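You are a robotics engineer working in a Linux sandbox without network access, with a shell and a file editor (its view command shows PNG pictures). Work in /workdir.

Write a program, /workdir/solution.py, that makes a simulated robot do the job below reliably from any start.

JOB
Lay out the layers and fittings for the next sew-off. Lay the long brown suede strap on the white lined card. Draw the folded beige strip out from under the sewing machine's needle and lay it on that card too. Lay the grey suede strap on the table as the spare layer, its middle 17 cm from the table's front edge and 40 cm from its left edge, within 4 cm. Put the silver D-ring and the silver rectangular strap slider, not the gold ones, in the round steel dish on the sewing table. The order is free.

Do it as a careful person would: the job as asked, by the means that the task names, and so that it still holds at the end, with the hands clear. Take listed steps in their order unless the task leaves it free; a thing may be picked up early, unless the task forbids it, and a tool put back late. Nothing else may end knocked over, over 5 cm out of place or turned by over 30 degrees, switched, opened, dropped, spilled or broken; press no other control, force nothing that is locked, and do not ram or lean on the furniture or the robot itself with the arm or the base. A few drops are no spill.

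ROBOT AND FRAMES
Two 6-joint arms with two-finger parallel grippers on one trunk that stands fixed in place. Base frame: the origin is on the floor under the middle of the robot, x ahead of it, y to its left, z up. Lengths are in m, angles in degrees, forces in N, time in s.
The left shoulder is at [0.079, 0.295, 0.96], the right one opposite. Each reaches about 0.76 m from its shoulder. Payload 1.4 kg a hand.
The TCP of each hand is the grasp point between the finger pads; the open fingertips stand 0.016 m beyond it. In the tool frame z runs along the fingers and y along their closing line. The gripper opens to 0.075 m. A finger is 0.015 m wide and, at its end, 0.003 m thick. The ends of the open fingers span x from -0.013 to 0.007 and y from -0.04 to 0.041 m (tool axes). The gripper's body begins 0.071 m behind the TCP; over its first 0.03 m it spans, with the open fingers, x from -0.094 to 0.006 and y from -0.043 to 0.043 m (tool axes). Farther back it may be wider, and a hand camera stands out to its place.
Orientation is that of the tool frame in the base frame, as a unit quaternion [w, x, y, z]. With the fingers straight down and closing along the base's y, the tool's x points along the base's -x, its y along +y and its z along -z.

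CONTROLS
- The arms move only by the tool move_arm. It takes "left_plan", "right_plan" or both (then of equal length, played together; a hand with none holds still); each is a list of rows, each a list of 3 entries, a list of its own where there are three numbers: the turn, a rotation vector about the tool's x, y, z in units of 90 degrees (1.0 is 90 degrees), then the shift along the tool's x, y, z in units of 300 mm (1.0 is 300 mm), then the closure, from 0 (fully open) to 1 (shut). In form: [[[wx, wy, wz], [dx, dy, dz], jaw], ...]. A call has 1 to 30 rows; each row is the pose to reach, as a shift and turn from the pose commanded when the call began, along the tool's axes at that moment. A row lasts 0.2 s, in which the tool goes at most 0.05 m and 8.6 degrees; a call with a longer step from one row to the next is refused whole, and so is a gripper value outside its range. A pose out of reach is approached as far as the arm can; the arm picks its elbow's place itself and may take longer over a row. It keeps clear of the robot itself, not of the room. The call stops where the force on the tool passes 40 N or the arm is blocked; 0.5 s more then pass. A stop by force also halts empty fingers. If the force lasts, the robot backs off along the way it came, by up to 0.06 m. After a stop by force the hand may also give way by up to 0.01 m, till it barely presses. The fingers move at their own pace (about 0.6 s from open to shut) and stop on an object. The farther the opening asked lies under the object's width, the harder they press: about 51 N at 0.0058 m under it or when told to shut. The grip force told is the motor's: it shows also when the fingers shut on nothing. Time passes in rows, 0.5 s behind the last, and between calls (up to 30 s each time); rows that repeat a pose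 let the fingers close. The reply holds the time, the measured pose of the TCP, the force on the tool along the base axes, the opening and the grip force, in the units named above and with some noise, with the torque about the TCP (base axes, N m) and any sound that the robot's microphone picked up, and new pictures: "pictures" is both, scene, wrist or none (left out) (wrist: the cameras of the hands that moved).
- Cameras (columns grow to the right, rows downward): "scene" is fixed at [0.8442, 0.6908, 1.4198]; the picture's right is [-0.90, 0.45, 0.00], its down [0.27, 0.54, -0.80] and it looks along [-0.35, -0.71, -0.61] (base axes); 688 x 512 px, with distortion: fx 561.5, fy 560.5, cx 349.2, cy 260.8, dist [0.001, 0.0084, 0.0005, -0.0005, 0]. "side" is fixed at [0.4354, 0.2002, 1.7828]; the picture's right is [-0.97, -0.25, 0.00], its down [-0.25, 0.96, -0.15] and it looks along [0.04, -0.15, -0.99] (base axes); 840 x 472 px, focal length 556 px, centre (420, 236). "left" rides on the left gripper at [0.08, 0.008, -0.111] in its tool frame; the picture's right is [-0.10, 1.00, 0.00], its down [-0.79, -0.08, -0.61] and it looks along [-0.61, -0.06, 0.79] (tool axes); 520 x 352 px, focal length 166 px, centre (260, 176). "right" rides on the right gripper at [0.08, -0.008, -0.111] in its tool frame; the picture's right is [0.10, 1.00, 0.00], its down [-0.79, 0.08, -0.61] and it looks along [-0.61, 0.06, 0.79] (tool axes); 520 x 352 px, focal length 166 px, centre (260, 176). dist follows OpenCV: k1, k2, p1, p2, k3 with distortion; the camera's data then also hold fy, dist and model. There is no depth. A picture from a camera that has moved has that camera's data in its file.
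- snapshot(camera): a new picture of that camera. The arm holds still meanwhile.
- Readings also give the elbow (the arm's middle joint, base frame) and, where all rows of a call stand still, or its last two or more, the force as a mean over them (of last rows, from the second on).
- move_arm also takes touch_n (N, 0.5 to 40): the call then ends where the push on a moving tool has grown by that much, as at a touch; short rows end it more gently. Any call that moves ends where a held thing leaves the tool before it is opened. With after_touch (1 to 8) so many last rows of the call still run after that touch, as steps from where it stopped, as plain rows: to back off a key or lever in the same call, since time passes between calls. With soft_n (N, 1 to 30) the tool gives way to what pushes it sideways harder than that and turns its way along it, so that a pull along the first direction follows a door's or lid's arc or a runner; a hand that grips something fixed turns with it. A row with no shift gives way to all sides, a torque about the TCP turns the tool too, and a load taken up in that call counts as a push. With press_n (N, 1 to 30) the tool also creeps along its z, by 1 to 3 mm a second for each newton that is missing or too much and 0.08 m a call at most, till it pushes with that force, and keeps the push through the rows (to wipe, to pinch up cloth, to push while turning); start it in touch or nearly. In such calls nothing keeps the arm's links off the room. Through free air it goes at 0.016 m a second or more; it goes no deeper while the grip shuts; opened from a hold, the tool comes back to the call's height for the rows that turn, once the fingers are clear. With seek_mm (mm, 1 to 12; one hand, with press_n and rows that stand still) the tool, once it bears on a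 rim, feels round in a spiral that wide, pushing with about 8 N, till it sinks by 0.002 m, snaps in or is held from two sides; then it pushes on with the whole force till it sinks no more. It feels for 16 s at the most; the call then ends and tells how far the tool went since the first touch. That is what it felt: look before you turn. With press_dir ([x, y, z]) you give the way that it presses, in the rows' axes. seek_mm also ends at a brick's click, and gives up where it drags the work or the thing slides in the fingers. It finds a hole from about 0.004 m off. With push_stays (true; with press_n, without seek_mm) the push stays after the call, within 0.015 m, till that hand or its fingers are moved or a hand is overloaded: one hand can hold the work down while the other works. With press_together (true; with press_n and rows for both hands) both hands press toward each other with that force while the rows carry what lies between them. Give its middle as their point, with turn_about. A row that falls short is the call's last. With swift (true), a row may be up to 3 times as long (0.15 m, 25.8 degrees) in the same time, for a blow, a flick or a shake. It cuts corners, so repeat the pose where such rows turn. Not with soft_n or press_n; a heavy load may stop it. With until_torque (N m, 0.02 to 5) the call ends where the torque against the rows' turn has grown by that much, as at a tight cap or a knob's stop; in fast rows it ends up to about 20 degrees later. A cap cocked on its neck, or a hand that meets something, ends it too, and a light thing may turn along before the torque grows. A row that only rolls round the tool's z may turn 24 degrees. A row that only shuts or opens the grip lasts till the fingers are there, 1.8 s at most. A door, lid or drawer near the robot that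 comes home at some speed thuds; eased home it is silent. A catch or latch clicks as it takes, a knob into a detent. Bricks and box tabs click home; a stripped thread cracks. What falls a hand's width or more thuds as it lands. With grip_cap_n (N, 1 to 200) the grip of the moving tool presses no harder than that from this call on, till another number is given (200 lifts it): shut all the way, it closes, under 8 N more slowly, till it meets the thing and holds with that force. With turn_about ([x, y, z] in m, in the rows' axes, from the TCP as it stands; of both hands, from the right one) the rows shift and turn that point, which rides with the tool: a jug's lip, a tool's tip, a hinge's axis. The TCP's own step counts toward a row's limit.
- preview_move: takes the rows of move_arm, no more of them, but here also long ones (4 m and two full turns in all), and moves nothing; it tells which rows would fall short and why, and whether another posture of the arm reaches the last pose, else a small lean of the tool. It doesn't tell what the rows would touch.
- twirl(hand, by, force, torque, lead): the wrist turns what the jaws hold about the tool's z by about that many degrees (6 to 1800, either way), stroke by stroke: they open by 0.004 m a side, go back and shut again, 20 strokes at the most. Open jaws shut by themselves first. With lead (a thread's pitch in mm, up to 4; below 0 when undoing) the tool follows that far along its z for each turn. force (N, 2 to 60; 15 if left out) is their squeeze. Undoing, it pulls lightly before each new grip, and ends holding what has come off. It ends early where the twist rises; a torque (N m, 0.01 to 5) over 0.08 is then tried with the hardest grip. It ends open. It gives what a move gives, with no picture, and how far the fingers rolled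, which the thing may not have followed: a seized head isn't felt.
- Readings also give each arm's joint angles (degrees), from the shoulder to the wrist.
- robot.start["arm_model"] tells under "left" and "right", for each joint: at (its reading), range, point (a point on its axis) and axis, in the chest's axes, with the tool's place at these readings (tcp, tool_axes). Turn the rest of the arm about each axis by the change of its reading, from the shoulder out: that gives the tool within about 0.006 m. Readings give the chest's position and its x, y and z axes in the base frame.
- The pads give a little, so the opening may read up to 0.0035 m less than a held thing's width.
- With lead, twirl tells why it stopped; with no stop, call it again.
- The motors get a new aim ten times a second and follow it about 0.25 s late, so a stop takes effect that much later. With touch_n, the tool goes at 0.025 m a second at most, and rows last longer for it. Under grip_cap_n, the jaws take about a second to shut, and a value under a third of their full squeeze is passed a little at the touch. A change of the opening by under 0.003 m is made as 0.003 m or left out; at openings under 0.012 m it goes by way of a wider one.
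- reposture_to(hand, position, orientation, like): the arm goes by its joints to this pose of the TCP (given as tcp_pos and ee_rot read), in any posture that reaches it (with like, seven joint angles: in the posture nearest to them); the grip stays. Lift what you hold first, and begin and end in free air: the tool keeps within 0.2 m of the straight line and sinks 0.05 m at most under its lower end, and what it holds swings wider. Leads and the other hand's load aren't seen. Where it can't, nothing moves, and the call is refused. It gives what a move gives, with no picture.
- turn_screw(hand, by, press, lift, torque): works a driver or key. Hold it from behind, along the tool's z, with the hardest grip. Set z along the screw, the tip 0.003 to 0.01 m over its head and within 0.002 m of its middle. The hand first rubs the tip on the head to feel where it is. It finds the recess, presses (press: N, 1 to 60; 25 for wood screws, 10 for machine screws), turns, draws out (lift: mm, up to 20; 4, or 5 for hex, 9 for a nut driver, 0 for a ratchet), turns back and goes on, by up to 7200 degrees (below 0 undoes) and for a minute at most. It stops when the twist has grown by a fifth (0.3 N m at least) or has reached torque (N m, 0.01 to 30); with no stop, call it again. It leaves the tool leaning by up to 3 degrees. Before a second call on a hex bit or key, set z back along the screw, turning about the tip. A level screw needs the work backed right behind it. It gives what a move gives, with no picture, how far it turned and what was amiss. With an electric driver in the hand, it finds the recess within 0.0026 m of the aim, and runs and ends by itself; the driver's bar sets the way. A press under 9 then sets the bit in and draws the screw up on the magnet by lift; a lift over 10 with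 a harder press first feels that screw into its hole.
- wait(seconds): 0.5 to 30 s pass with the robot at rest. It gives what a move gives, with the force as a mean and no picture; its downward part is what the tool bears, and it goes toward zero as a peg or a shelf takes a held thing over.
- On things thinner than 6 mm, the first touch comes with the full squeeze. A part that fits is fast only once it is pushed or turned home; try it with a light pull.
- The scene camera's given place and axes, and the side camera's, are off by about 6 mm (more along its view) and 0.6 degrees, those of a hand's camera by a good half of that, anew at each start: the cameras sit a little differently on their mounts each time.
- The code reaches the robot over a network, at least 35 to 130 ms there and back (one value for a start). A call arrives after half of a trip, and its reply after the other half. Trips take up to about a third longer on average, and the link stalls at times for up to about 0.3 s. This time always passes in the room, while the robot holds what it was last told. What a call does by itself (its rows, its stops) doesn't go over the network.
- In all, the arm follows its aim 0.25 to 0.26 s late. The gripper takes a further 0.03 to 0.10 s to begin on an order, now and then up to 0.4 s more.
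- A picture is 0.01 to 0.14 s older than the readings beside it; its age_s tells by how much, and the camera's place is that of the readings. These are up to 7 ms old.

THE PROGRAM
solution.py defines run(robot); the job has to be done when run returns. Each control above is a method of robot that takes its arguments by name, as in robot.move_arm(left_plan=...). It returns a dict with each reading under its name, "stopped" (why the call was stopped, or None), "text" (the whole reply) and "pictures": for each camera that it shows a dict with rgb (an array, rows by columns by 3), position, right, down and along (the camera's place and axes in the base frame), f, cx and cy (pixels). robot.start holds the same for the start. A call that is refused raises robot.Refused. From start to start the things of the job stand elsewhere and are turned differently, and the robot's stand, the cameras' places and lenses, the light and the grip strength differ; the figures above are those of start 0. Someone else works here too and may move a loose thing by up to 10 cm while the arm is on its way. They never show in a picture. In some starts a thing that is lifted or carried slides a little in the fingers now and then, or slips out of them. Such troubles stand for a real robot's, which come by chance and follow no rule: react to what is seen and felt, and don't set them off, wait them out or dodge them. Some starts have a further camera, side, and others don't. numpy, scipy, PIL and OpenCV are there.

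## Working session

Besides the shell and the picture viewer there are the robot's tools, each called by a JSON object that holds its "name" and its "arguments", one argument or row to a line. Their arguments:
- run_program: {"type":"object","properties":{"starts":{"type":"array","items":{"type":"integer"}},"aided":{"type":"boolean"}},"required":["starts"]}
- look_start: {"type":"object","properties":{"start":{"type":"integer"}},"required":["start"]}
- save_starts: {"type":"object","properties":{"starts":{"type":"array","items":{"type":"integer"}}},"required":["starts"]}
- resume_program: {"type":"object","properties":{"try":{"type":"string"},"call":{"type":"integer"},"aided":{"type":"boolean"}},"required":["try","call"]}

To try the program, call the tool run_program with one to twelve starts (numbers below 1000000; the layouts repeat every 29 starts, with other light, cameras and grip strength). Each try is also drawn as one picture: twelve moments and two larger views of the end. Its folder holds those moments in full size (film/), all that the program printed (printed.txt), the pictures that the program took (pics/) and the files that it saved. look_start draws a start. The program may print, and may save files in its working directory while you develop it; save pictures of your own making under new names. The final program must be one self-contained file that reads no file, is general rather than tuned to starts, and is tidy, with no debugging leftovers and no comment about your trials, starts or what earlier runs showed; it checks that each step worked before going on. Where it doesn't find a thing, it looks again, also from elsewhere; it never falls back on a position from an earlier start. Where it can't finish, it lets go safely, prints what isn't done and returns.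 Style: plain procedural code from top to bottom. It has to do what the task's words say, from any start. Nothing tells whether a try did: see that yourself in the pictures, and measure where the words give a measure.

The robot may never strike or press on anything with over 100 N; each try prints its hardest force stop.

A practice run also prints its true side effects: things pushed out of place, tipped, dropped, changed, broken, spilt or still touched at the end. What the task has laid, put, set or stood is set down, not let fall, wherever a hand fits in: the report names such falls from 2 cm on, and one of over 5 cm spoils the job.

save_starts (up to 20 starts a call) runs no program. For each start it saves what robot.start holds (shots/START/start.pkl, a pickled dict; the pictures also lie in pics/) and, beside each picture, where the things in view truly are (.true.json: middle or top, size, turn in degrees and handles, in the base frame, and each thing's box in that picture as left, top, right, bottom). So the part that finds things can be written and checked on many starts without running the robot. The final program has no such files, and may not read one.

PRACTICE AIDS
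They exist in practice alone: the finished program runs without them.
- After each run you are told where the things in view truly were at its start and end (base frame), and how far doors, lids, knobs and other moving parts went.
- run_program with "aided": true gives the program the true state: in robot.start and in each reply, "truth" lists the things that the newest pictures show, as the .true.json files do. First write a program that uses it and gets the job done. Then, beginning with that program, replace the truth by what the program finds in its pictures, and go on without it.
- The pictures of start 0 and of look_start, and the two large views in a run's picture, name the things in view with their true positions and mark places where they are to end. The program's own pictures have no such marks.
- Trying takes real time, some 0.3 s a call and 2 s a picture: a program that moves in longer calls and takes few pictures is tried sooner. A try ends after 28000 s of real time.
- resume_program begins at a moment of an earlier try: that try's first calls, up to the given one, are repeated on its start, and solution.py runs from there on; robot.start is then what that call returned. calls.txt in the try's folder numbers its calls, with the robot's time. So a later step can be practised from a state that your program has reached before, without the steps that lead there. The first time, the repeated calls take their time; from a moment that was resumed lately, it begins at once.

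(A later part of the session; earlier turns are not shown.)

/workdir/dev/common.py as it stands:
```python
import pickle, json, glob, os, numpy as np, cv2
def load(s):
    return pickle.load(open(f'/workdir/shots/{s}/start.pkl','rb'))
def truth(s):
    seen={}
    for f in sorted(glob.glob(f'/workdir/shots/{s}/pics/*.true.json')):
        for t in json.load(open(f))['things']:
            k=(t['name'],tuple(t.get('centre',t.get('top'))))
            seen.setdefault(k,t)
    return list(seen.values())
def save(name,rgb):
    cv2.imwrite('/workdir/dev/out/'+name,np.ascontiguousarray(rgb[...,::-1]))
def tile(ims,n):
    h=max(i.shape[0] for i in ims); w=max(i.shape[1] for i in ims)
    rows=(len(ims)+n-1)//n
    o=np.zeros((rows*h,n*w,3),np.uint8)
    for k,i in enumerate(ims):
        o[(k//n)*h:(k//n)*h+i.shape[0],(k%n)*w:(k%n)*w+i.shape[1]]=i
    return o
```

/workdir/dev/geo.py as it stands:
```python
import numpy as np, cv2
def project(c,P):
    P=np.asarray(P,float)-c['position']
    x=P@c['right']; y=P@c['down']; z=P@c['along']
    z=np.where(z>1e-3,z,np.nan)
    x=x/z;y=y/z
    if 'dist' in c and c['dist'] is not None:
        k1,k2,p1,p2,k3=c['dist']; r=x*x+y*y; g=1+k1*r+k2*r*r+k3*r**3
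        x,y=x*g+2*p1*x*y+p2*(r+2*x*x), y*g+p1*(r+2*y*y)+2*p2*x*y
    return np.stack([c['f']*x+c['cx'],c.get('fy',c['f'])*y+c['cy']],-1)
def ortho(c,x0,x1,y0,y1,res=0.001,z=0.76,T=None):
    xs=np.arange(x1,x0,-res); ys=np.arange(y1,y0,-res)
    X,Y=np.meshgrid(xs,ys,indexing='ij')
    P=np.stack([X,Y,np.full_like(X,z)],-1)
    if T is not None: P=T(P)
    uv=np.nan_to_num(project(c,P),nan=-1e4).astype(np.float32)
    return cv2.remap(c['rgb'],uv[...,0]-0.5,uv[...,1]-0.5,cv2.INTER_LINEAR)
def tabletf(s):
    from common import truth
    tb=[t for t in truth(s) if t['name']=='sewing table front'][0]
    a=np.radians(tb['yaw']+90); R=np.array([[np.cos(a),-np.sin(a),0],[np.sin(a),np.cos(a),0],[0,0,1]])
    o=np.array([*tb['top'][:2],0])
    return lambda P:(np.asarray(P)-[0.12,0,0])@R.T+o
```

View /workdir/dev/out/w.png

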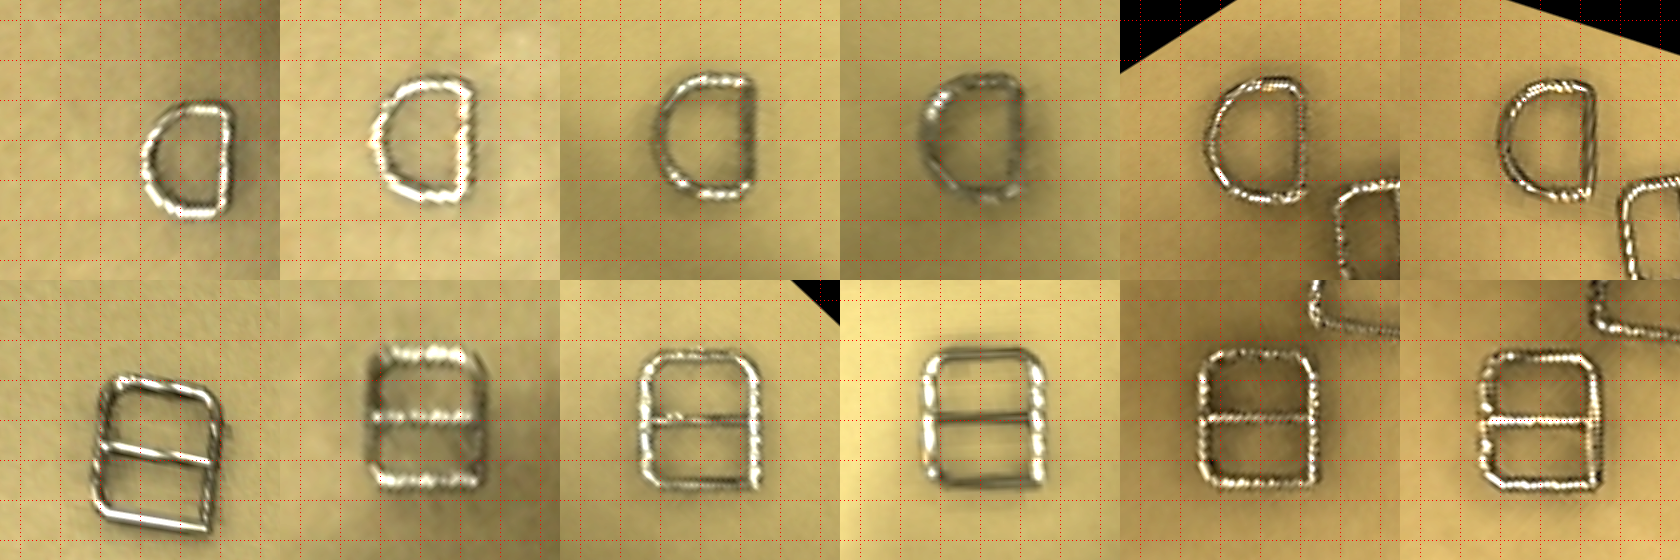

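```bash
cd /workdir/dev; cat > p1_base.py <<'E'
"""Lay out the suede layers and the silver fittings on the sewing table.

The hand cameras first survey the table, which also shows how far each hand truly is from its
readings. Each thing is then looked at from close by, pinched, carried low, set down and checked.
Lengths are in m and angles in radians; a "place" is (x, y, yaw) in the base frame.
"""
import cv2
import numpy as np
from scipy.optimize import least_squares
from scipy.spatial.transform import Rotation

DEG = np.pi / 180
UP = np.array([0.0, 0.0, 1.0])
HANDS = ("left", "right")

# The table and the things on it. Table axes start at its front left corner, x going back, y left.
TABLE_Z = 0.76
TABLE_SIZE = (0.85, 1.52)
SPARE_SPOT = (0.17, -0.40)
BED_Z = TABLE_Z + 0.061
DISH_RADIUS, DISH_HEIGHT = 0.075, 0.042
CARD, BROWN, GREY, STRIP = "card", "brown strap", "grey strap", "beige strip"
RING, SLIDER, DISH = "D-ring", "strap slider", "dish"
SIZE = {CARD: (0.127, 0.076), BROWN: (0.150, 0.045), GREY: (0.150, 0.045), STRIP: (0.132, 0.038),
        RING: (0.031, 0.025), SLIDER: (0.036, 0.031), DISH: (0.150, 0.150)}
TOP = {CARD: 0.001, BROWN: 0.002, GREY: 0.002, STRIP: 0.005, RING: 0.002, SLIDER: 0.002, DISH: DISH_HEIGHT}

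# Brightness, blueness and redness, as logarithms of the ratio to the table top's.
COLOUR = {CARD: (0.10, 0.30, -0.07), BROWN: (-0.78, -0.41, 0.33), GREY: (-0.28, 0.11, -0.02),
          STRIP: (0.04, -0.05, 0.05)}
COLOUR_WEIGHT = np.array([0.6, 2.5, 4.0], np.float32)

# The hand, in tool axes.
TIP = np.array([0.0, 0.0, 0.016])
FULL_GAP = 0.075
JOINTS = [0, 1, 3, 4, 5, 6]


# ---------------------------------------------------------------- geometry

def turn(vector):
    return Rotation.from_rotvec(vector).as_matrix()


def turn_vector(matrix):
    return Rotation.from_matrix(matrix).as_rotvec()


def wrap(angle, period=2 * np.pi):
    return (angle + period / 2) % period - period / 2


def axes_of(place):
    return np.array([[np.cos(place[2]), np.sin(place[2])], [-np.sin(place[2]), np.cos(place[2])]])


def to_local(place, xy):
    return (np.asarray(xy)[..., :2] - place[:2]) @ axes_of(place).T


def to_base(place, xy):
    return np.asarray(xy) @ axes_of(place) + place[:2]


def at_height(xy, z):
    xy = np.asarray(xy)[..., :2]
    return np.concatenate([xy, np.broadcast_to(z, xy.shape[:-1])[..., None]], -1)


def box_distance(local, half):
    """Signed distance of points from a box that is centred on the origin."""
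    over = np.abs(local) - half
    return np.linalg.norm(np.maximum(over, 0), axis=-1) + np.minimum(over.max(-1), 0)


def inside_table(table, xy):
    """How far points lie inside the table's outline."""
    half = np.array(TABLE_SIZE) / 2
    return -box_distance(to_local(table, xy) - half * [1, -1], half)


# ---------------------------------------------------------------- the arms' kinematics

def read_arm(start, hand):
    """The arm's model in the base frame, with its errors still unknown."""
    model, chest = start["arm_model"][hand], np.array(start["chest position"])
    axes = np.array(model["axis"])[JOINTS]
    return {"at": np.radians(model["at"])[JOINTS], "range": np.radians(model["range"])[JOINTS],
            "point": np.array(model["point"])[JOINTS] + chest,
            "axis": axes / np.linalg.norm(axes, axis=1, keepdims=True),
            "tcp": model["tcp"] + chest, "tool": turn(turn_vector(np.transpose(model["tool_axes"]))),
            "joint error": np.zeros(6), "shift": np.zeros(3), "mount error": np.zeros(3)}


def forward(arm, joints, true=True):
    """TCP, tool axes, joint places and joint axes at rows of joint readings: truly, or as read."""
    change = np.atleast_2d(joints) - arm["at"] + true * arm["joint error"]
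    rotation = np.tile(np.eye(3), (len(change), 1, 1))
    shift = np.tile(true * arm["shift"], (len(change), 1))
    points, axes = [], []
    for j in range(6):
        points.append(rotation @ arm["point"][j] + shift)
        axes.append(rotation @ arm["axis"][j])
        rotation = rotation @ turn(change[:, j, None] * arm["axis"][j])
        shift = points[-1] - rotation @ arm["point"][j]
    return rotation @ arm["tcp"] + shift, rotation @ arm["tool"], np.stack(points, 1), np.stack(axes, 1)


def inverse(arm, tips, tools):
    """Joint readings that truly bring the fingertips to these poses, and whether each is reached."""
    tools = np.reshape(tools, (-1, 3, 3))
    tcps = tips - tools @ TIP
    wrists = tcps + tools @ [-0.044, 0, -0.167] - arm["point"][0]
    joints = np.tile(np.radians([0, 40, 75, 45, 90, 0]), (len(tools), 1))
    joints[:, 0] = np.arctan2(wrists[:, 1], wrists[:, 0]) * arm["axis"][0, 2]
    low, high = arm["range"].T + np.radians([[3, 3, 18, 3, 8, 4], [-3, -3, -12, -3, -8, -4]])
    for _ in range(25):
        tcp, tool, points, axes = forward(arm, joints)
        miss = np.c_[tcps - tcp, 0.2 * turn_vector(tools @ tool.transpose(0, 2, 1))]
        jacobian = np.concatenate([np.cross(axes, tcp[:, None] - points), 0.2 * axes], 2)
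        step = np.linalg.solve(jacobian @ jacobian.transpose(0, 2, 1) + 1e-4 * np.eye(6), jacobian @ miss[..., None])[..., 0]
        joints = np.clip(joints + step / np.maximum(1, 2 * np.abs(step).max(1, keepdims=True)), low, high)
    return joints, np.linalg.norm(miss, axis=1) < 0.001


def hand_axes(heading, tilt, lean=0.0):
    """Tool axes: fingers down and closing across the heading, then tilted ahead and leant sideways."""
    angles = np.stack(np.broadcast_arrays(heading, lean, -np.asarray(tilt)), -1)
    return Rotation.from_euler("ZXY", angles).as_matrix() @ np.diag([-1.0, 1.0, -1.0])


E
cat > p2_see.py <<'E'
# ---------------------------------------------------------------- pictures

def log_colours(rgb):
    logs = np.log(cv2.GaussianBlur(rgb.astype(np.float32), (0, 0), 0.5) + 4)
    bright = logs[..., :2].mean(-1)
    return np.stack([bright, logs[..., 2] - bright, logs[..., 0] - logs[..., 1]], -1)


def develop(world, name, shot):
    """A distortion-free picture, with its colours told relative to the table top's."""
    rgb = np.asarray(shot["rgb"])
    if shot.get("dist") is not None:
        lens = np.array([[shot["f"], 0, shot["cx"] - 0.5], [0, shot.get("fy", shot["f"]), shot["cy"] - 0.5], [0, 0, 1]])
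        plain = lens.copy()
        plain[1, 1] = shot["f"]
        maps = cv2.initUndistortRectifyMap(lens, np.array(shot["dist"], float), None, plain, rgb.shape[1::-1], cv2.CV_32FC1)
        rgb = cv2.remap(rgb, *maps, cv2.INTER_LINEAR, borderMode=cv2.BORDER_REPLICATE)
    picture = {"name": name, "f": shot["f"], "centre": np.array([shot["cx"], shot["cy"]]) - 0.5,
               "position": np.array(shot["position"]), "colours": log_colours(rgb),
               "axes": np.column_stack([shot["right"], shot["down"], shot["along"]]),
               "joints": joints_of(world, name) if name in HANDS else None}
    sample = cv2.blur(picture["colours"], (4, 4))[::4, ::4].reshape(-1, 3)
    weight = np.exp(3 * np.minimum(sample[:, 0], np.percentile(sample[:, 0], 90)))
    if world["table"] is not None:
        rows, columns = np.mgrid[:rgb.shape[0]:4, :rgb.shape[1]:4]
        spots = on_plane(camera_of(world, picture), np.c_[columns.ravel(), rows.ravel()], TABLE_Z)
        weight *= 0.02 + (inside_table(world["table"], spots) > 0.02) * (to_local(world["table"], spots)[:, 0] < 0.3)
    counts, blues, reds = np.histogram2d(sample[:, 1], sample[:, 2], (60, 60), ((-1.2, -0.2), (-0.15, 0.45)), weights=weight)
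    blue, red = np.unravel_index(cv2.GaussianBlur(counts, (0, 0), 1.5).argmax(), counts.shape)
    near = (np.abs(sample[:, 1] - blues[blue]) < 0.06) & (np.abs(sample[:, 2] - reds[red]) < 0.04)
    picture["colours"] -= np.average(sample, 0, weights=weight * near + 1e-9).astype(np.float32)
    return picture


def joints_of(world, hand):
    return np.radians(world["reading"][hand + "_joint angles"])[JOINTS]


def camera_of(world, picture):
    """Where the picture's camera truly stood, as far as its errors are known."""
    if picture["name"] in HANDS:
        arm = world["arms"][picture["name"]]
        (read_tcp,), (read_tool,) = forward(arm, picture["joints"], False)[:2]
        (tcp,), (tool,) = forward(arm, picture["joints"])[:2]
        rotation = tool @ read_tool.T
        position = tcp + rotation @ (picture["position"] - read_tcp) + tool @ arm["mount error"]
    else:
        error = world["camera errors"][picture["name"]]
        rotation, position = turn(error[:3]), picture["position"] + error[3:]
    return {"position": position, "axes": rotation @ picture["axes"], "f": picture["f"], "centre": picture["centre"]}


def project(camera, points):
    local = (points - camera["position"]) @ camera["axes"]
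    ahead = local[..., 2:] > 0.01
    return np.where(ahead, camera["f"] * local[..., :2] / np.where(ahead, local[..., 2:], 1) + camera["centre"], -1e4)


def on_plane(camera, pixels, z):
    rays = at_height((pixels - camera["centre"]) / camera["f"], 1.0) @ camera["axes"].T
    length = (z - camera["position"][2]) / np.minimum(rays[..., 2], -1e-3)
    return camera["position"] + rays * length[..., None]


def top_view(world, picture, frame, low, high, step, z):
    """The picture laid onto a level plane: columns run along the frame's x, rows along its y."""
    camera = camera_of(world, picture)
    local = np.stack(np.meshgrid(np.arange(low[0], high[0], step), np.arange(low[1], high[1], step)), -1)
    points = at_height(to_base(frame, local), z)
    pixels = project(camera, points).astype(np.float32)
    seen = ((pixels > 1) & (pixels < np.array(picture["colours"].shape[1::-1]) - 2)).all(-1)
    seen &= pixel_size(camera, points) < 0.012
    colours = cv2.remap(picture["colours"], pixels[..., 0], pixels[..., 1], cv2.INTER_LINEAR)
    return {"colours": colours, "seen": seen, "points": points, "pixels": pixels, "step": step,
            "yaw": frame[2], "camera": camera}


def pixel_size(camera, points):
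    """The length of level ground that one pixel covers at these points."""
    rays = points - camera["position"]
    depth = np.maximum(rays @ camera["axes"][:, 2], 1e-3)
    return depth / camera["f"] * np.sqrt(np.linalg.norm(rays, axis=-1) / np.abs(rays[..., 2]))


def smooth(image, sigma):
    """A wide Gaussian blur, done at a smaller size."""
    small = cv2.resize(image, None, fx=min(1, 3 / sigma), fy=min(1, 3 / sigma), interpolation=cv2.INTER_AREA)
    return cv2.resize(cv2.GaussianBlur(small, (0, 0), min(sigma, 3)), image.shape[1::-1])


def table_view(world, picture, near, reach, step, z):
    """A top view round a spot, or of the table's front half, with shading and shadows taken out."""
    table = world["table"]
    middle = (0.22, -0.76) if near is None else to_local(table, near)
    half = np.array((0.26, 0.78) if near is None else (reach, reach))
    view = top_view(world, picture, table, middle - half, middle + half, step, z)
    colours, shade = view["colours"], 0
    view["seen"] &= inside_table(table, view["points"]) > -0.8 * (z - TABLE_Z)
    for low, high in (((-0.7, -0.15, -0.04), (0.3, 0.07, 0.05)), ((-0.15, -0.05, -0.025), (0.2, 0.04, 0.025))):
        bare = view["seen"] & ((cv2.blur(colours - shade, (3, 3)) > low) & (cv2.blur(colours - shade, (3, 3)) < high)).all(-1)
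        weight = bare.astype(np.float32)
        shade = smooth(colours * weight[..., None], 0.025 / step) / (smooth(weight, 0.025 / step)[..., None] + 0.005)
    view["colours"] = colours - shade
    return view


# ---------------------------------------------------------------- finding things

def best_fit(view, evidence, shape, reach, period):
    """Slide and turn a shape over the evidence; gives the best place and its score."""
    size = int(reach / view["step"])
    grid = np.stack(np.meshgrid(*[np.arange(-size, size + 1) * view["step"]] * 2), -1)
    padded = np.pad(evidence.astype(np.float32), size)
    angles, corner = np.arange(0, period, 12 * DEG), np.zeros(2, int)
    for _ in range(2):
        scores = np.array([cv2.matchTemplate(padded, shape(to_local(np.array([0, 0, a]), grid)).astype(np.float32), cv2.TM_CCORR)
                           for a in angles])
        best, *cell = np.unravel_index(scores.argmax(), scores.shape)
        place = np.append(view["points"][tuple(corner + cell)][:2], angles[best] + view["yaw"])
        corner = np.maximum(np.array(cell) - 6, 0)
        padded = padded[corner[0]:cell[0] + 7 + 2 * size, corner[1]:cell[1] + 7 + 2 * size]
        angles = angles[best] + np.arange(-9, 9.1, 1.5) * DEG
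    return place, float(scores.max())


def colour_evidence(view, name):
    """1 where the view has the thing's colour, -1 on bare table, 0 where something else hides both."""
    colours = cv2.GaussianBlur(view["colours"], (0, 0), 0.0015 / view["step"]) * COLOUR_WEIGHT
    wanted = COLOUR[name] * COLOUR_WEIGHT
    share = colours @ wanted / (wanted @ wanted)
    apart = np.linalg.norm(colours - np.clip(share, 0, 1.1)[..., None] * wanted, axis=-1)
    return np.clip(4 * share - 2, -1, 1) * (apart < 0.1 + 0.2 * np.linalg.norm(wanted)) * view["seen"]


def find_sheet(world, picture, name, near=None, reach=0.2):
    """The card or a layer: a rectangle of its own colour."""
    view = table_view(world, picture, near, reach, 0.003 if near is None else 0.002, TABLE_Z + TOP[name])
    evidence, half = colour_evidence(view, name), np.array(SIZE[name]) / 2

    def shape(local):
        distance = box_distance(local, half)
        return np.clip(0.5 - distance / view["step"], 0, 1) * view["step"] ** 2 / (4 * half.prod())

    place, score = best_fit(view, evidence, shape, 0.085, np.pi)
    distance = box_distance(to_local(place, view["points"]), half)
    spill = (evidence[(distance > 0.008) & (distance < 0.02)] > 0).mean()
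    return {"place": place, "score": score - spill, "view": view, "evidence": evidence}


def find_dish(world, picture, near=None, reach=0.25):
    """The dish: a disc of bare steel at the height of its rim."""
    view = table_view(world, picture, near, reach, 0.003, TABLE_Z + DISH_HEIGHT)
    bright, blue, red = np.moveaxis(cv2.GaussianBlur(view["colours"], (0, 0), 1.0), -1, 0)
    steel = (blue > 0.09) & (red < 0.05) & (bright > -1.3)
    bare = (blue < 0.06) & (bright > -0.6)
    evidence = (steel * 1.0 - bare) * view["seen"]

    def shape(local):
        radius = np.linalg.norm(local, axis=-1)
        disc, rim = radius < DISH_RADIUS - 0.002, (radius > DISH_RADIUS + 0.003) & (radius < DISH_RADIUS + 0.02)
        return 0.7 * disc / disc.sum() - 0.3 * rim / rim.sum()

    place, score = best_fit(view, evidence, shape, 0.1, 0.1)
    return {"place": place, "score": score, "view": view}


def wire_distance(name, local):
    """Distance from the middle line of a fitting's wire."""
    x, y = local[..., 0], local[..., 1]
    if name == SLIDER:
        frame = np.abs(box_distance(local, np.array([0.0122, 0.0097])) - 0.004)
        return np.minimum(frame, np.hypot(x, np.maximum(np.abs(y) - 0.0137, 0)))
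    bow = np.hypot(x, np.maximum(y + 0.003, 0)) - 0.0138
    return np.abs(np.maximum(bow, -0.0107 - y))


def wire_evidence(view):
    """How much each spot stands out from its near surroundings, positive if silvery, negative if golden."""
    levels = np.clip(view["colours"] * 100 + 160, 0, 255).astype(np.uint8)
    apart = (levels - cv2.medianBlur(levels, 21).astype(np.float32)) / 100
    return np.clip(0.6 * np.abs(apart[..., 0]) + 2.5 * apart[..., 1], -0.4, 0.4) * view["seen"]


def find_fittings(world, picture, near=None, reach=0.14):
    """The best silver D-ring and the best silver slider on the bare table, by name."""
    view = table_view(world, picture, near, reach, 0.001, TABLE_Z + TOP[RING])
    evidence = wire_evidence(view)
    grid = np.stack(np.meshgrid(*[np.arange(-28, 29) * 0.001] * 2), -1)
    radius = np.linalg.norm(grid, axis=-1)
    hoop, around = (radius > 0.009) & (radius < 0.019), (radius > 0.022) & (radius < 0.028)
    promise = cv2.filter2D(evidence, -1, hoop / hoop.sum()) - cv2.filter2D(np.abs(evidence), -1, around / around.sum())
    bright, blue, red = np.moveaxis(cv2.blur(view["colours"], (5, 5)), -1, 0)
    bare = view["seen"] & (bright > -0.45) & (np.abs(blue) < 0.09) & (np.abs(red) < 0.05)
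    promise[cv2.filter2D(bare.astype(np.float32), -1, around / around.sum()) < 0.45] = 0
    found = {}
    for _ in range(8):
        row, column = np.unravel_index(promise.argmax(), promise.shape)
        if promise[row, column] < 0.005:
            break
        cv2.circle(promise, (int(column), int(row)), 22, 0, -1)
        window = np.s_[max(row - 32, 0):row + 33, max(column - 32, 0):column + 33]
        part = dict(view, points=view["points"][window])
        blur = float(np.hypot(0.0014, 0.7 * pixel_size(view["camera"], view["points"][row, column])))
        fits = {}
        for name in (RING, SLIDER):
            def shape(local):
                wire, disc = np.exp(-0.5 * (wire_distance(name, local) / blur) ** 2), np.linalg.norm(local, axis=-1) < 0.025
                wire = (wire - wire[disc].mean()) * disc
                return wire / np.linalg.norm(wire)

            place, score = best_fit(part, evidence[window], shape, 0.025, 2 * np.pi if name == RING else np.pi)
            local = to_local(place, part["points"])
            patch = evidence[window][np.linalg.norm(local, axis=-1) < 0.025]
            wire = wire_distance(name, local) < 0.002
            silvery = view["colours"][window][wire][:, 1].mean() > 0.02
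            fits[name] = {"place": place, "score": silvery * score / (np.linalg.norm(patch - patch.mean()) + 0.3), "view": view}
        name = max(fits, key=lambda key: fits[key]["score"])
        if name not in found or fits[name]["score"] > found[name]["score"]:
            found[name] = fits[name]
    return found


E
cat > t_see.py <<'E'
import sys,time
sys.path.insert(0,'/workdir/dev')
from common import *
from geo import tabletf
exec(open('p1_base.py').read()+open('p2_see.py').read())
def mkworld(d,s=None):
    w={'reading':d,'arms':{h:read_arm(d,h) for h in HANDS},'camera errors':{'scene':np.zeros(6),'side':np.zeros(6)},'table':None}
    if s is not None:
        T=tabletf(s); o=T([-0.01,0.76,0]); v=T([1,0,0])-T([0,0,0]); w['table']=np.array([o[0],o[1],np.arctan2(v[1],v[0])])
    return w
def places(s):
    T=tabletf(s); o={}
    for t in truth(s):
        n={'job card':CARD,'D-ring':RING,'strap slider':SLIDER,'fittings dish':DISH}.get(t['name'])
        if n: o[n]=np.array([*t['centre'][:2],t['yaw']*DEG])
        if t['name']=='suede strap':
            c=np.array(t['own_corners']); v=c[2]-c[1]
            o[BROWN if np.linalg.norm(T([0.16,0.36,0.76])-t['centre'])<0.03 else GREY]=np.array([*t['centre'][:2],np.arctan2(v[1],v[0])])
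    return o
if __name__=='__main__':
  for s in range(int(sys.argv[1]),int(sys.argv[2])):
    d=load(s); w=mkworld(d,s); tr=places(s)
    for cam in sys.argv[3:]:
        t0=time.time(); p=develop(w,cam,d['pictures'][cam])
        f={n:find_sheet(w,p,n) for n in (CARD,BROWN,GREY)}; f[DISH]=find_dish(w,p); f.update(find_fittings(w,p))
        out=[]
        for n in (CARD,BROWN,GREY,DISH,RING,SLIDER):
            if n not in f: out.append('   --------   '); continue
            e=f[n]['place']-tr[n]; dd=np.linalg.norm(e[:2])*1000
            out.append('%.2f%s%3d/%3d'%(f[n]['score'],'!!' if dd>45 else '  ',dd,0 if n==DISH else wrap(e[2],2*np.pi if n==RING else np.pi)/DEG))
        print('%2d %5s'%(s,cam),' |'.join(out),'%.1f'%(time.time()-t0))
E
(python3 t_see.py 0 15 scene side > out/a.txt &  python3 t_see.py 15 30 scene side > out/b.txt; wait); cat out/a.txt out/b.txt
```

```text
 0 scene 0.95    5/  1 |0.86    6/  0 |0.91    6/  0 |0.88    7/  0 |0.53!! 95/ 20 |0.48    8/  5 1.5
 0  side 0.88    6/  0 |0.54    6/  1 |0.81    5/  0 |0.97    4/  0 |0.67    4/  0 |0.69    4/  0 0.9
 1 scene 0.96    0/  0 |0.87    3/ -1 |0.90    3/  0 |0.87    5/  0 |0.50!!491/-110 |   --------    0.9
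 1  side 0.88    8/  0 |0.61    9/  0 |0.77    6/  0 |0.94   15/  0 |0.73   10/ -5 |0.51   10/  0 1.0
 2 scene 0.95    2/  0 |0.84    2/  0 |0.78    4/  0 |0.91    6/  0 |0.47!!205/-171 |0.53    2/ -2 0.9
 2  side 0.89    9/  0 |0.88    6/  0 |0.74    8/  0 |0.92    9/  0 |0.67    6/ -3 |0.81    8/  0 1.6
 3 scene 0.94   15/  0 |0.88   11/  0 |0.81   12/  0 |0.91   19/  0 |0.46!!296/138 |0.51   24/ -8 1.0
 3  side 0.93   16/  0 |0.94   14/ -1 |0.86   14/  0 |0.99   15/  0 |0.68   17/  4 |0.52   13/ -1 1.0
 4 scene 0.94   14/  0 |0.90   15/  0 |0.80   15/  0 |0.89   13/  0 |0.57!!668/ 76 |0.37   11/  2 1.0
 4  side 0.88   10/  0 |0.91    9/  0 |0.78   11/  0 |0.94   11/  0 |0.45   11/169 |0.74    9/  1 0.9
 5 scene 0.95    8/  0 |0.66    5/ -1 |0.79    9/ -2 |0.93    8/  0 |0.53   10/ 13 |0.47   12/ -2 0.9
 5  side 0.66!!313/-33 |0.88   11/  0 |0.77   13/  0 |0.92   11/  0 |0.68   14/ -2 |0.78   12/  0 0.9
 6 scene 0.96    2/  0 |0.89    3/  0 |0.92    3/  0 |0.75    1/  0 |0.75    0/  0 |0.69    1/ -1 0.9
 6  side 0.85    7/  0 |0.84    5/  0 |0.68    3/  1 |0.81    6/  0 |0.86    6/  0 |0.81    6/ -1 1.0
 7 scene 0.90   12/  0 |0.66   13/ -1 |0.66   12/ -1 |0.87   15/  0 |0.84   13/ -3 |0.74   14/ -2 1.0
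 7  side 0.78!!174/-85 |0.58    4/  0 |0.65    5/  0 |0.85    6/  0 |0.54   10/169 |0.52    8/  3 1.1
 8 scene 0.91   12/  0 |0.89    9/  0 |0.87    9/  0 |0.90   11/  0 |0.54   10/  5 |   --------    0.9
 8  side 0.64!!350/ 33 |0.84    4/  0 |0.74    5/  0 |0.95    2/  0 |0.81    2/  7 |0.84    3/  0 0.8
 9 scene 0.93    8/  1 |0.90    9/  0 |0.83    8/  0 |0.87    9/  0 |0.63!!806/118 |0.39!!179/ 31 0.8
 9  side 0.90   10/  1 |0.68    9/  0 |0.85   14/  0 |0.88    6/  0 |0.76    8/  7 |0.85    8/  1 0.9
10 scene 0.93    7/  0 |0.91    8/  0 |0.87    6/  0 |0.81    8/  0 |0.58!!807/-74 |   --------    0.9
10  side 0.62    2/  0 |0.87    4/  0 |0.83    3/  0 |0.87    4/  0 |0.55    5/-150 |0.56    4/  0 0.9
11 scene 0.94   11/  0 |0.92    6/  0 |0.90    6/  0 |0.94   13/  0 |0.53!!723/-43 |0.35   13/ -5 0.9
11  side 0.92    1/  0 |0.84    2/  0 |0.81    5/  0 |0.88    2/  0 |0.86    1/ -1 |0.78    3/  0 0.9
12 scene 0.94    6/  0 |0.86    5/ -1 |0.85    3/  0 |0.90    9/  0 |0.73    5/ -7 |0.53    7/  5 0.8
12  side 0.69!!239/-11 |0.80   10/  0 |0.75   10/  0 |0.94    7/  0 |0.79    7/ -7 |0.70    5/ -1 0.8
13 scene 0.91   10/  0 |0.87    9/ -1 |0.59    7/  0 |0.91   13/  0 |0.59!!795/ 94 |   --------    0.9
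13  side 0.84    6/  0 |0.81    4/  0 |0.28    6/  0 |0.97    5/  0 |0.49!!803/ 90 |   --------    0.8
14 scene 0.92   21/ -1 |0.85   16/ -1 |0.81   15/  0 |0.84   30/  0 |0.50!!241/140 |0.46   14/ -5 0.9
14  side 0.86    2/  0 |0.86    3/  0 |0.76    1/  0 |0.98    2/  0 |0.85    3/ -1 |0.79    2/  0 0.8
15 scene 0.95    6/  0 |0.88    6/  0 |0.50    4/  0 |0.89    8/  0 |0.57   12/  2 |   --------    1.5
15  side 0.88    6/  0 |0.85    9/  0 |0.72   11/  0 |0.96    5/  0 |0.71    6/  6 |0.75    8/  0 1.0
16 scene 0.92   14/  0 |0.82   15/  0 |0.70   18/  0 |0.94   10/  0 |0.59   15/147 |0.59    9/ -3 1.0
16  side 0.87    9/  0 |0.85    9/  0 |0.77    7/  0 |0.95    7/  0 |0.37!!118/-125 |0.63   10/  0 1.0
17 scene 0.93   11/  0 |0.90    8/  0 |0.88    9/  0 |0.86   11/  0 |0.39!!491/121 |0.46!!313/ 41 1.0
17  side 0.86    4/  0 |0.92    6/  0 |0.78    6/  0 |0.88    7/  0 |0.79    6/ -1 |0.78    5/  1 1.0
18 scene 0.92   10/  0 |0.88    6/  0 |0.83    3/  0 |0.77   16/  0 |0.48!!312/ 80 |   --------    0.9
18  side 0.64!!312/ 24 |0.63    6/  0 |0.65    6/  0 |0.92    7/  0 |0.78    7/  0 |0.76    7/  0 0.9
19 scene 0.94   11/  0 |0.93    6/  0 |0.74    6/  0 |0.73   14/  0 |0.58!!664/179 |0.57   16/  0 0.9
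19  side 0.95    5/  0 |0.84    6/  0 |0.51    5/  0 |0.88    4/  0 |0.55!!671/-30 |0.53    5/  4 1.0
20 scene 0.92    7/  0 |0.83    5/ -1 |0.83    3/  0 |0.88   18/  0 |0.57!!205/-78 |0.59   15/  5 1.0
20  side 0.68    8/  0 |0.88    9/ -1 |0.56    9/  0 |0.71    9/  0 |0.61    5/ -2 |0.59    9/  1 1.0
21 scene 0.95   13/  1 |0.88   10/  0 |0.62   11/  0 |0.91   16/  0 |0.62!! 97/132 |   --------    1.0
21  side 0.66    2/  1 |0.89    4/  0 |0.71    5/  0 |0.93    4/  0 |0.66    1/  0 |0.71    0/ -1 0.9
22 scene 0.96   19/  0 |0.89   20/  0 |0.80   16/  0 |0.89   25/  0 |0.49!!960/-157 |   --------    0.9
22  side 0.88   11/  0 |0.65    9/ -1 |0.70   13/  1 |0.95   12/  0 |0.58   14/102 |0.52   11/ -3 0.9
23 scene 0.96    1/  1 |0.87    2/  0 |0.82    4/  1 |0.84    2/  0 |0.57!!846/158 |   --------    0.9
23  side 0.63!!179/-85 |0.51    5/ -1 |0.68    6/  0 |0.76    4/  0 |0.84    4/ -3 |0.84    4/  0 0.9
24 scene 0.96    5/  0 |0.89    3/  0 |0.89    4/  0 |0.96    3/  0 |0.50!!259/-136 |0.54    4/ -6 0.8
24  side 0.91    5/  1 |0.88    3/  0 |0.54    3/  0 |0.92    3/  0 |0.56!!764/-176 |   --------    0.8
25 scene 0.94    2/  0 |0.85    2/  0 |0.79    1/  0 |0.85    5/  0 |0.51!!952/ -2 |0.43    9/  9 0.9
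25  side 0.92    4/  1 |0.90    6/  0 |0.82    6/  0 |0.99    8/  0 |0.73    5/  3 |0.68    4/ -2 0.9
26 scene 0.94    8/  0 |0.90    9/  0 |0.77   11/ -1 |0.90    5/  0 |0.61    7/-101 |0.62    8/  0 0.9
26  side 0.85    8/  0 |0.75    6/  0 |0.76    6/ -1 |0.94   10/  0 |0.57    8/  0 |0.52   10/  3 0.9
27 scene 0.94   14/  0 |0.84   12/  0 |0.84   10/  0 |0.90   16/  0 |0.52!!776/-64 |   --------    0.9
27  side 0.87    8/  0 |0.86    6/  0 |0.73    7/  0 |0.75    9/  0 |0.43!!538/115 |0.28!!534/-20 0.9
28 scene 0.95    7/  0 |0.86    6/ -1 |0.80    3/  0 |0.88   10/  0 |0.52!!685/169 |0.45    9/  0 0.9
28  side 0.93    9/  0 |0.85    9/  0 |0.72    9/  0 |0.91   11/  0 |0.64    5/  0 |0.59    5/  2 0.9
29 scene 0.89   20/  0 |0.86   24/  0 |0.70   31/  0 |0.87   15/  0 |0.71   17/  2 |0.65   16/  0 0.8
29  side 0.88    7/  0 |0.89    6/  0 |0.86    7/  0 |0.97    4/  0 |0.75    4/  0 |0.82    5/  0 0.9
```

```bash
cd /workdir/dev; python3 - <<'E'
from t_see import *
ims=[];vals=[]
def add(w,p,rgb):
    v=top_view(w,p,w['table'],(0.25,-0.78),(0.5,-0.54),0.001,0.827)
    o=cv2.remap(rgb,v['pixels'][...,0],v['pixels'][...,1],cv2.INTER_LINEAR)
    c=v['colours']; f=np.clip(np.stack([128+c[...,2]*500,128+c[...,0]*100,200+c[...,1]*250],-1),0,255).astype(np.uint8)
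    ims.append(np.vstack([np.clip(o*1.4,0,255).astype(np.uint8),f]))
for s,c in ((0,'scene'),(5,'scene'),(7,'scene'),(16,'scene'),(1,'side'),(3,'side'),(7,'left')):
    d=load(s); w=mkworld(d,s); add(w,develop(w,c,d['pictures'][c]),d['pictures'][c]['rgb'])
for run,s in (('004_start3',3),('004_start10',10)):
  L=pickle.load(open('../runs/'+run+'/log.pkl','rb'))
  for k,h in ((1,'left'),(9,'left'),(14,'right'),(22,'right'))[:4 if s==3 else 3]:
    w=mkworld(L[0][2],s); w['reading']=L[k][2]; add(w,develop(w,h,L[k][2]['pictures'][h]),L[k][2]['pictures'][h]['rgb'])
save('w.png',tile(ims,7))
E
```

```text
(no output)
```

View /workdir/dev/out/w.png

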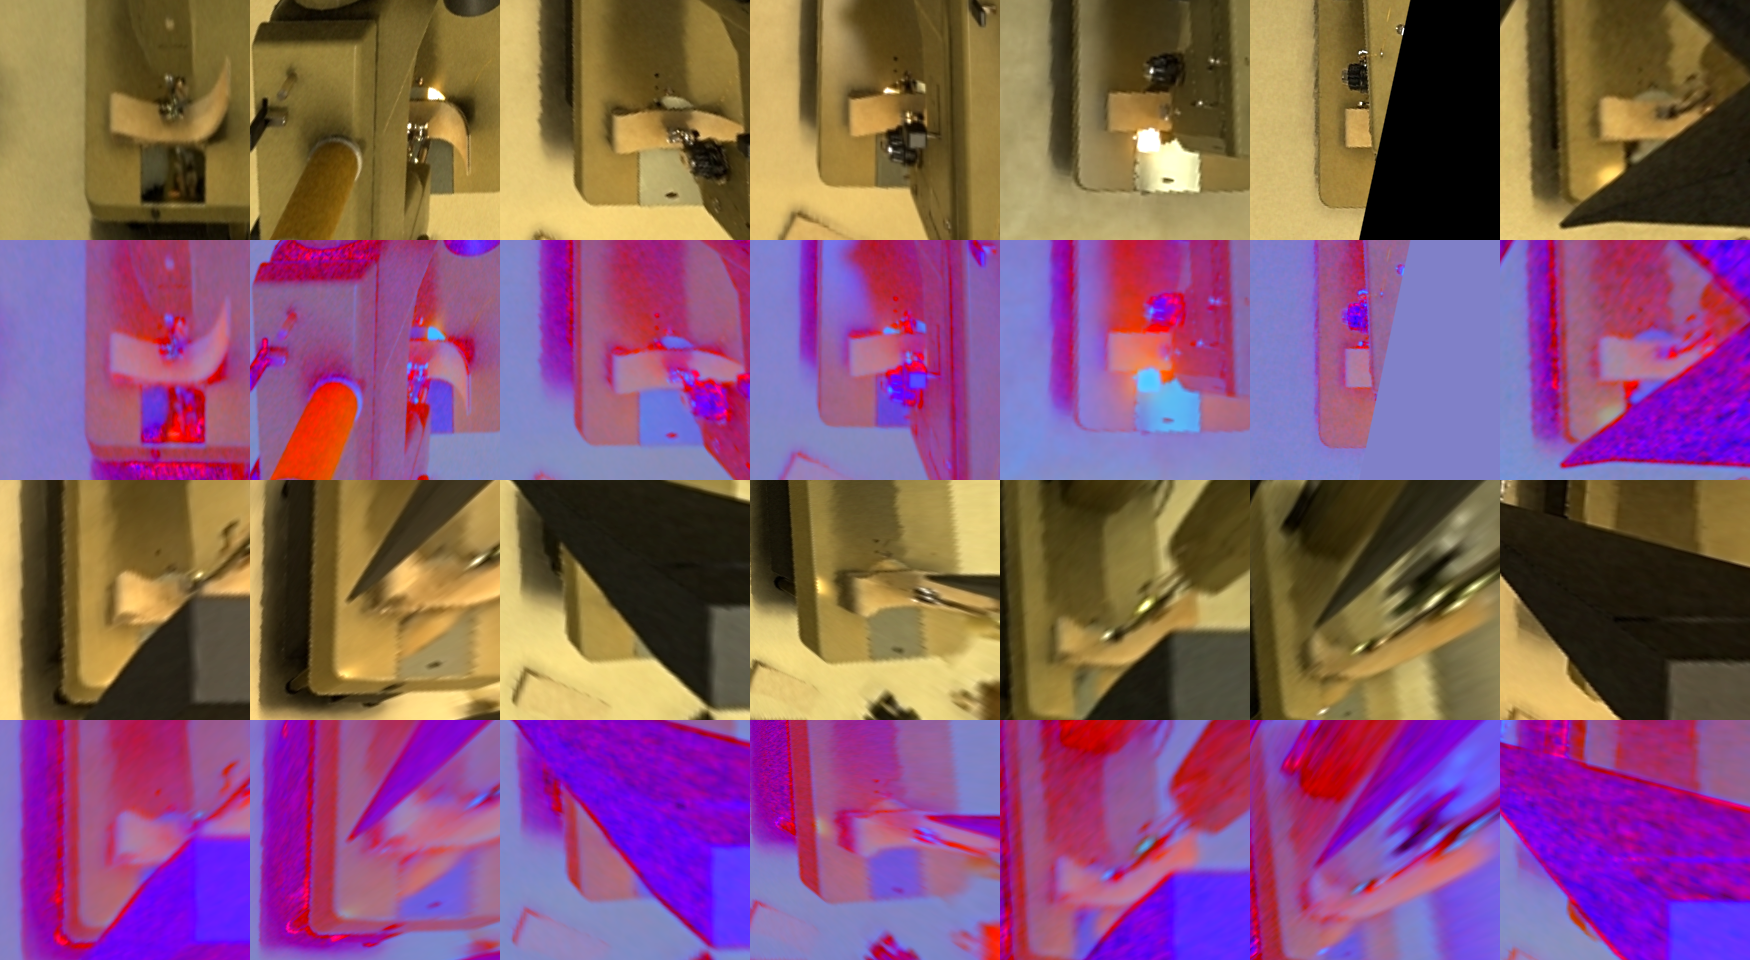

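```bash
cd /workdir/dev; python3 - <<'E'
from common import *
from geo import *
ims=[]
for z in (0.83,0.86):
  for s,c in ((1,'side'),(7,'side'),(3,'side'),(1,'scene'),(5,'scene')):
    o=np.clip(ortho(load(s)['pictures'][c],-0.3,0.3,-0.55,0.55,0.002,z=z)*3.0,0,255).astype(np.uint8)[:300,:550]
    for k in range(0,300,50): o[k,::3]=(255,0,0)
    for k in range(25,550,50): o[::3,k]=(255,0,0)
    ims.append(np.rot90(o))
save('w.png',tile(ims,5))
E
```

```text
(no output)
```

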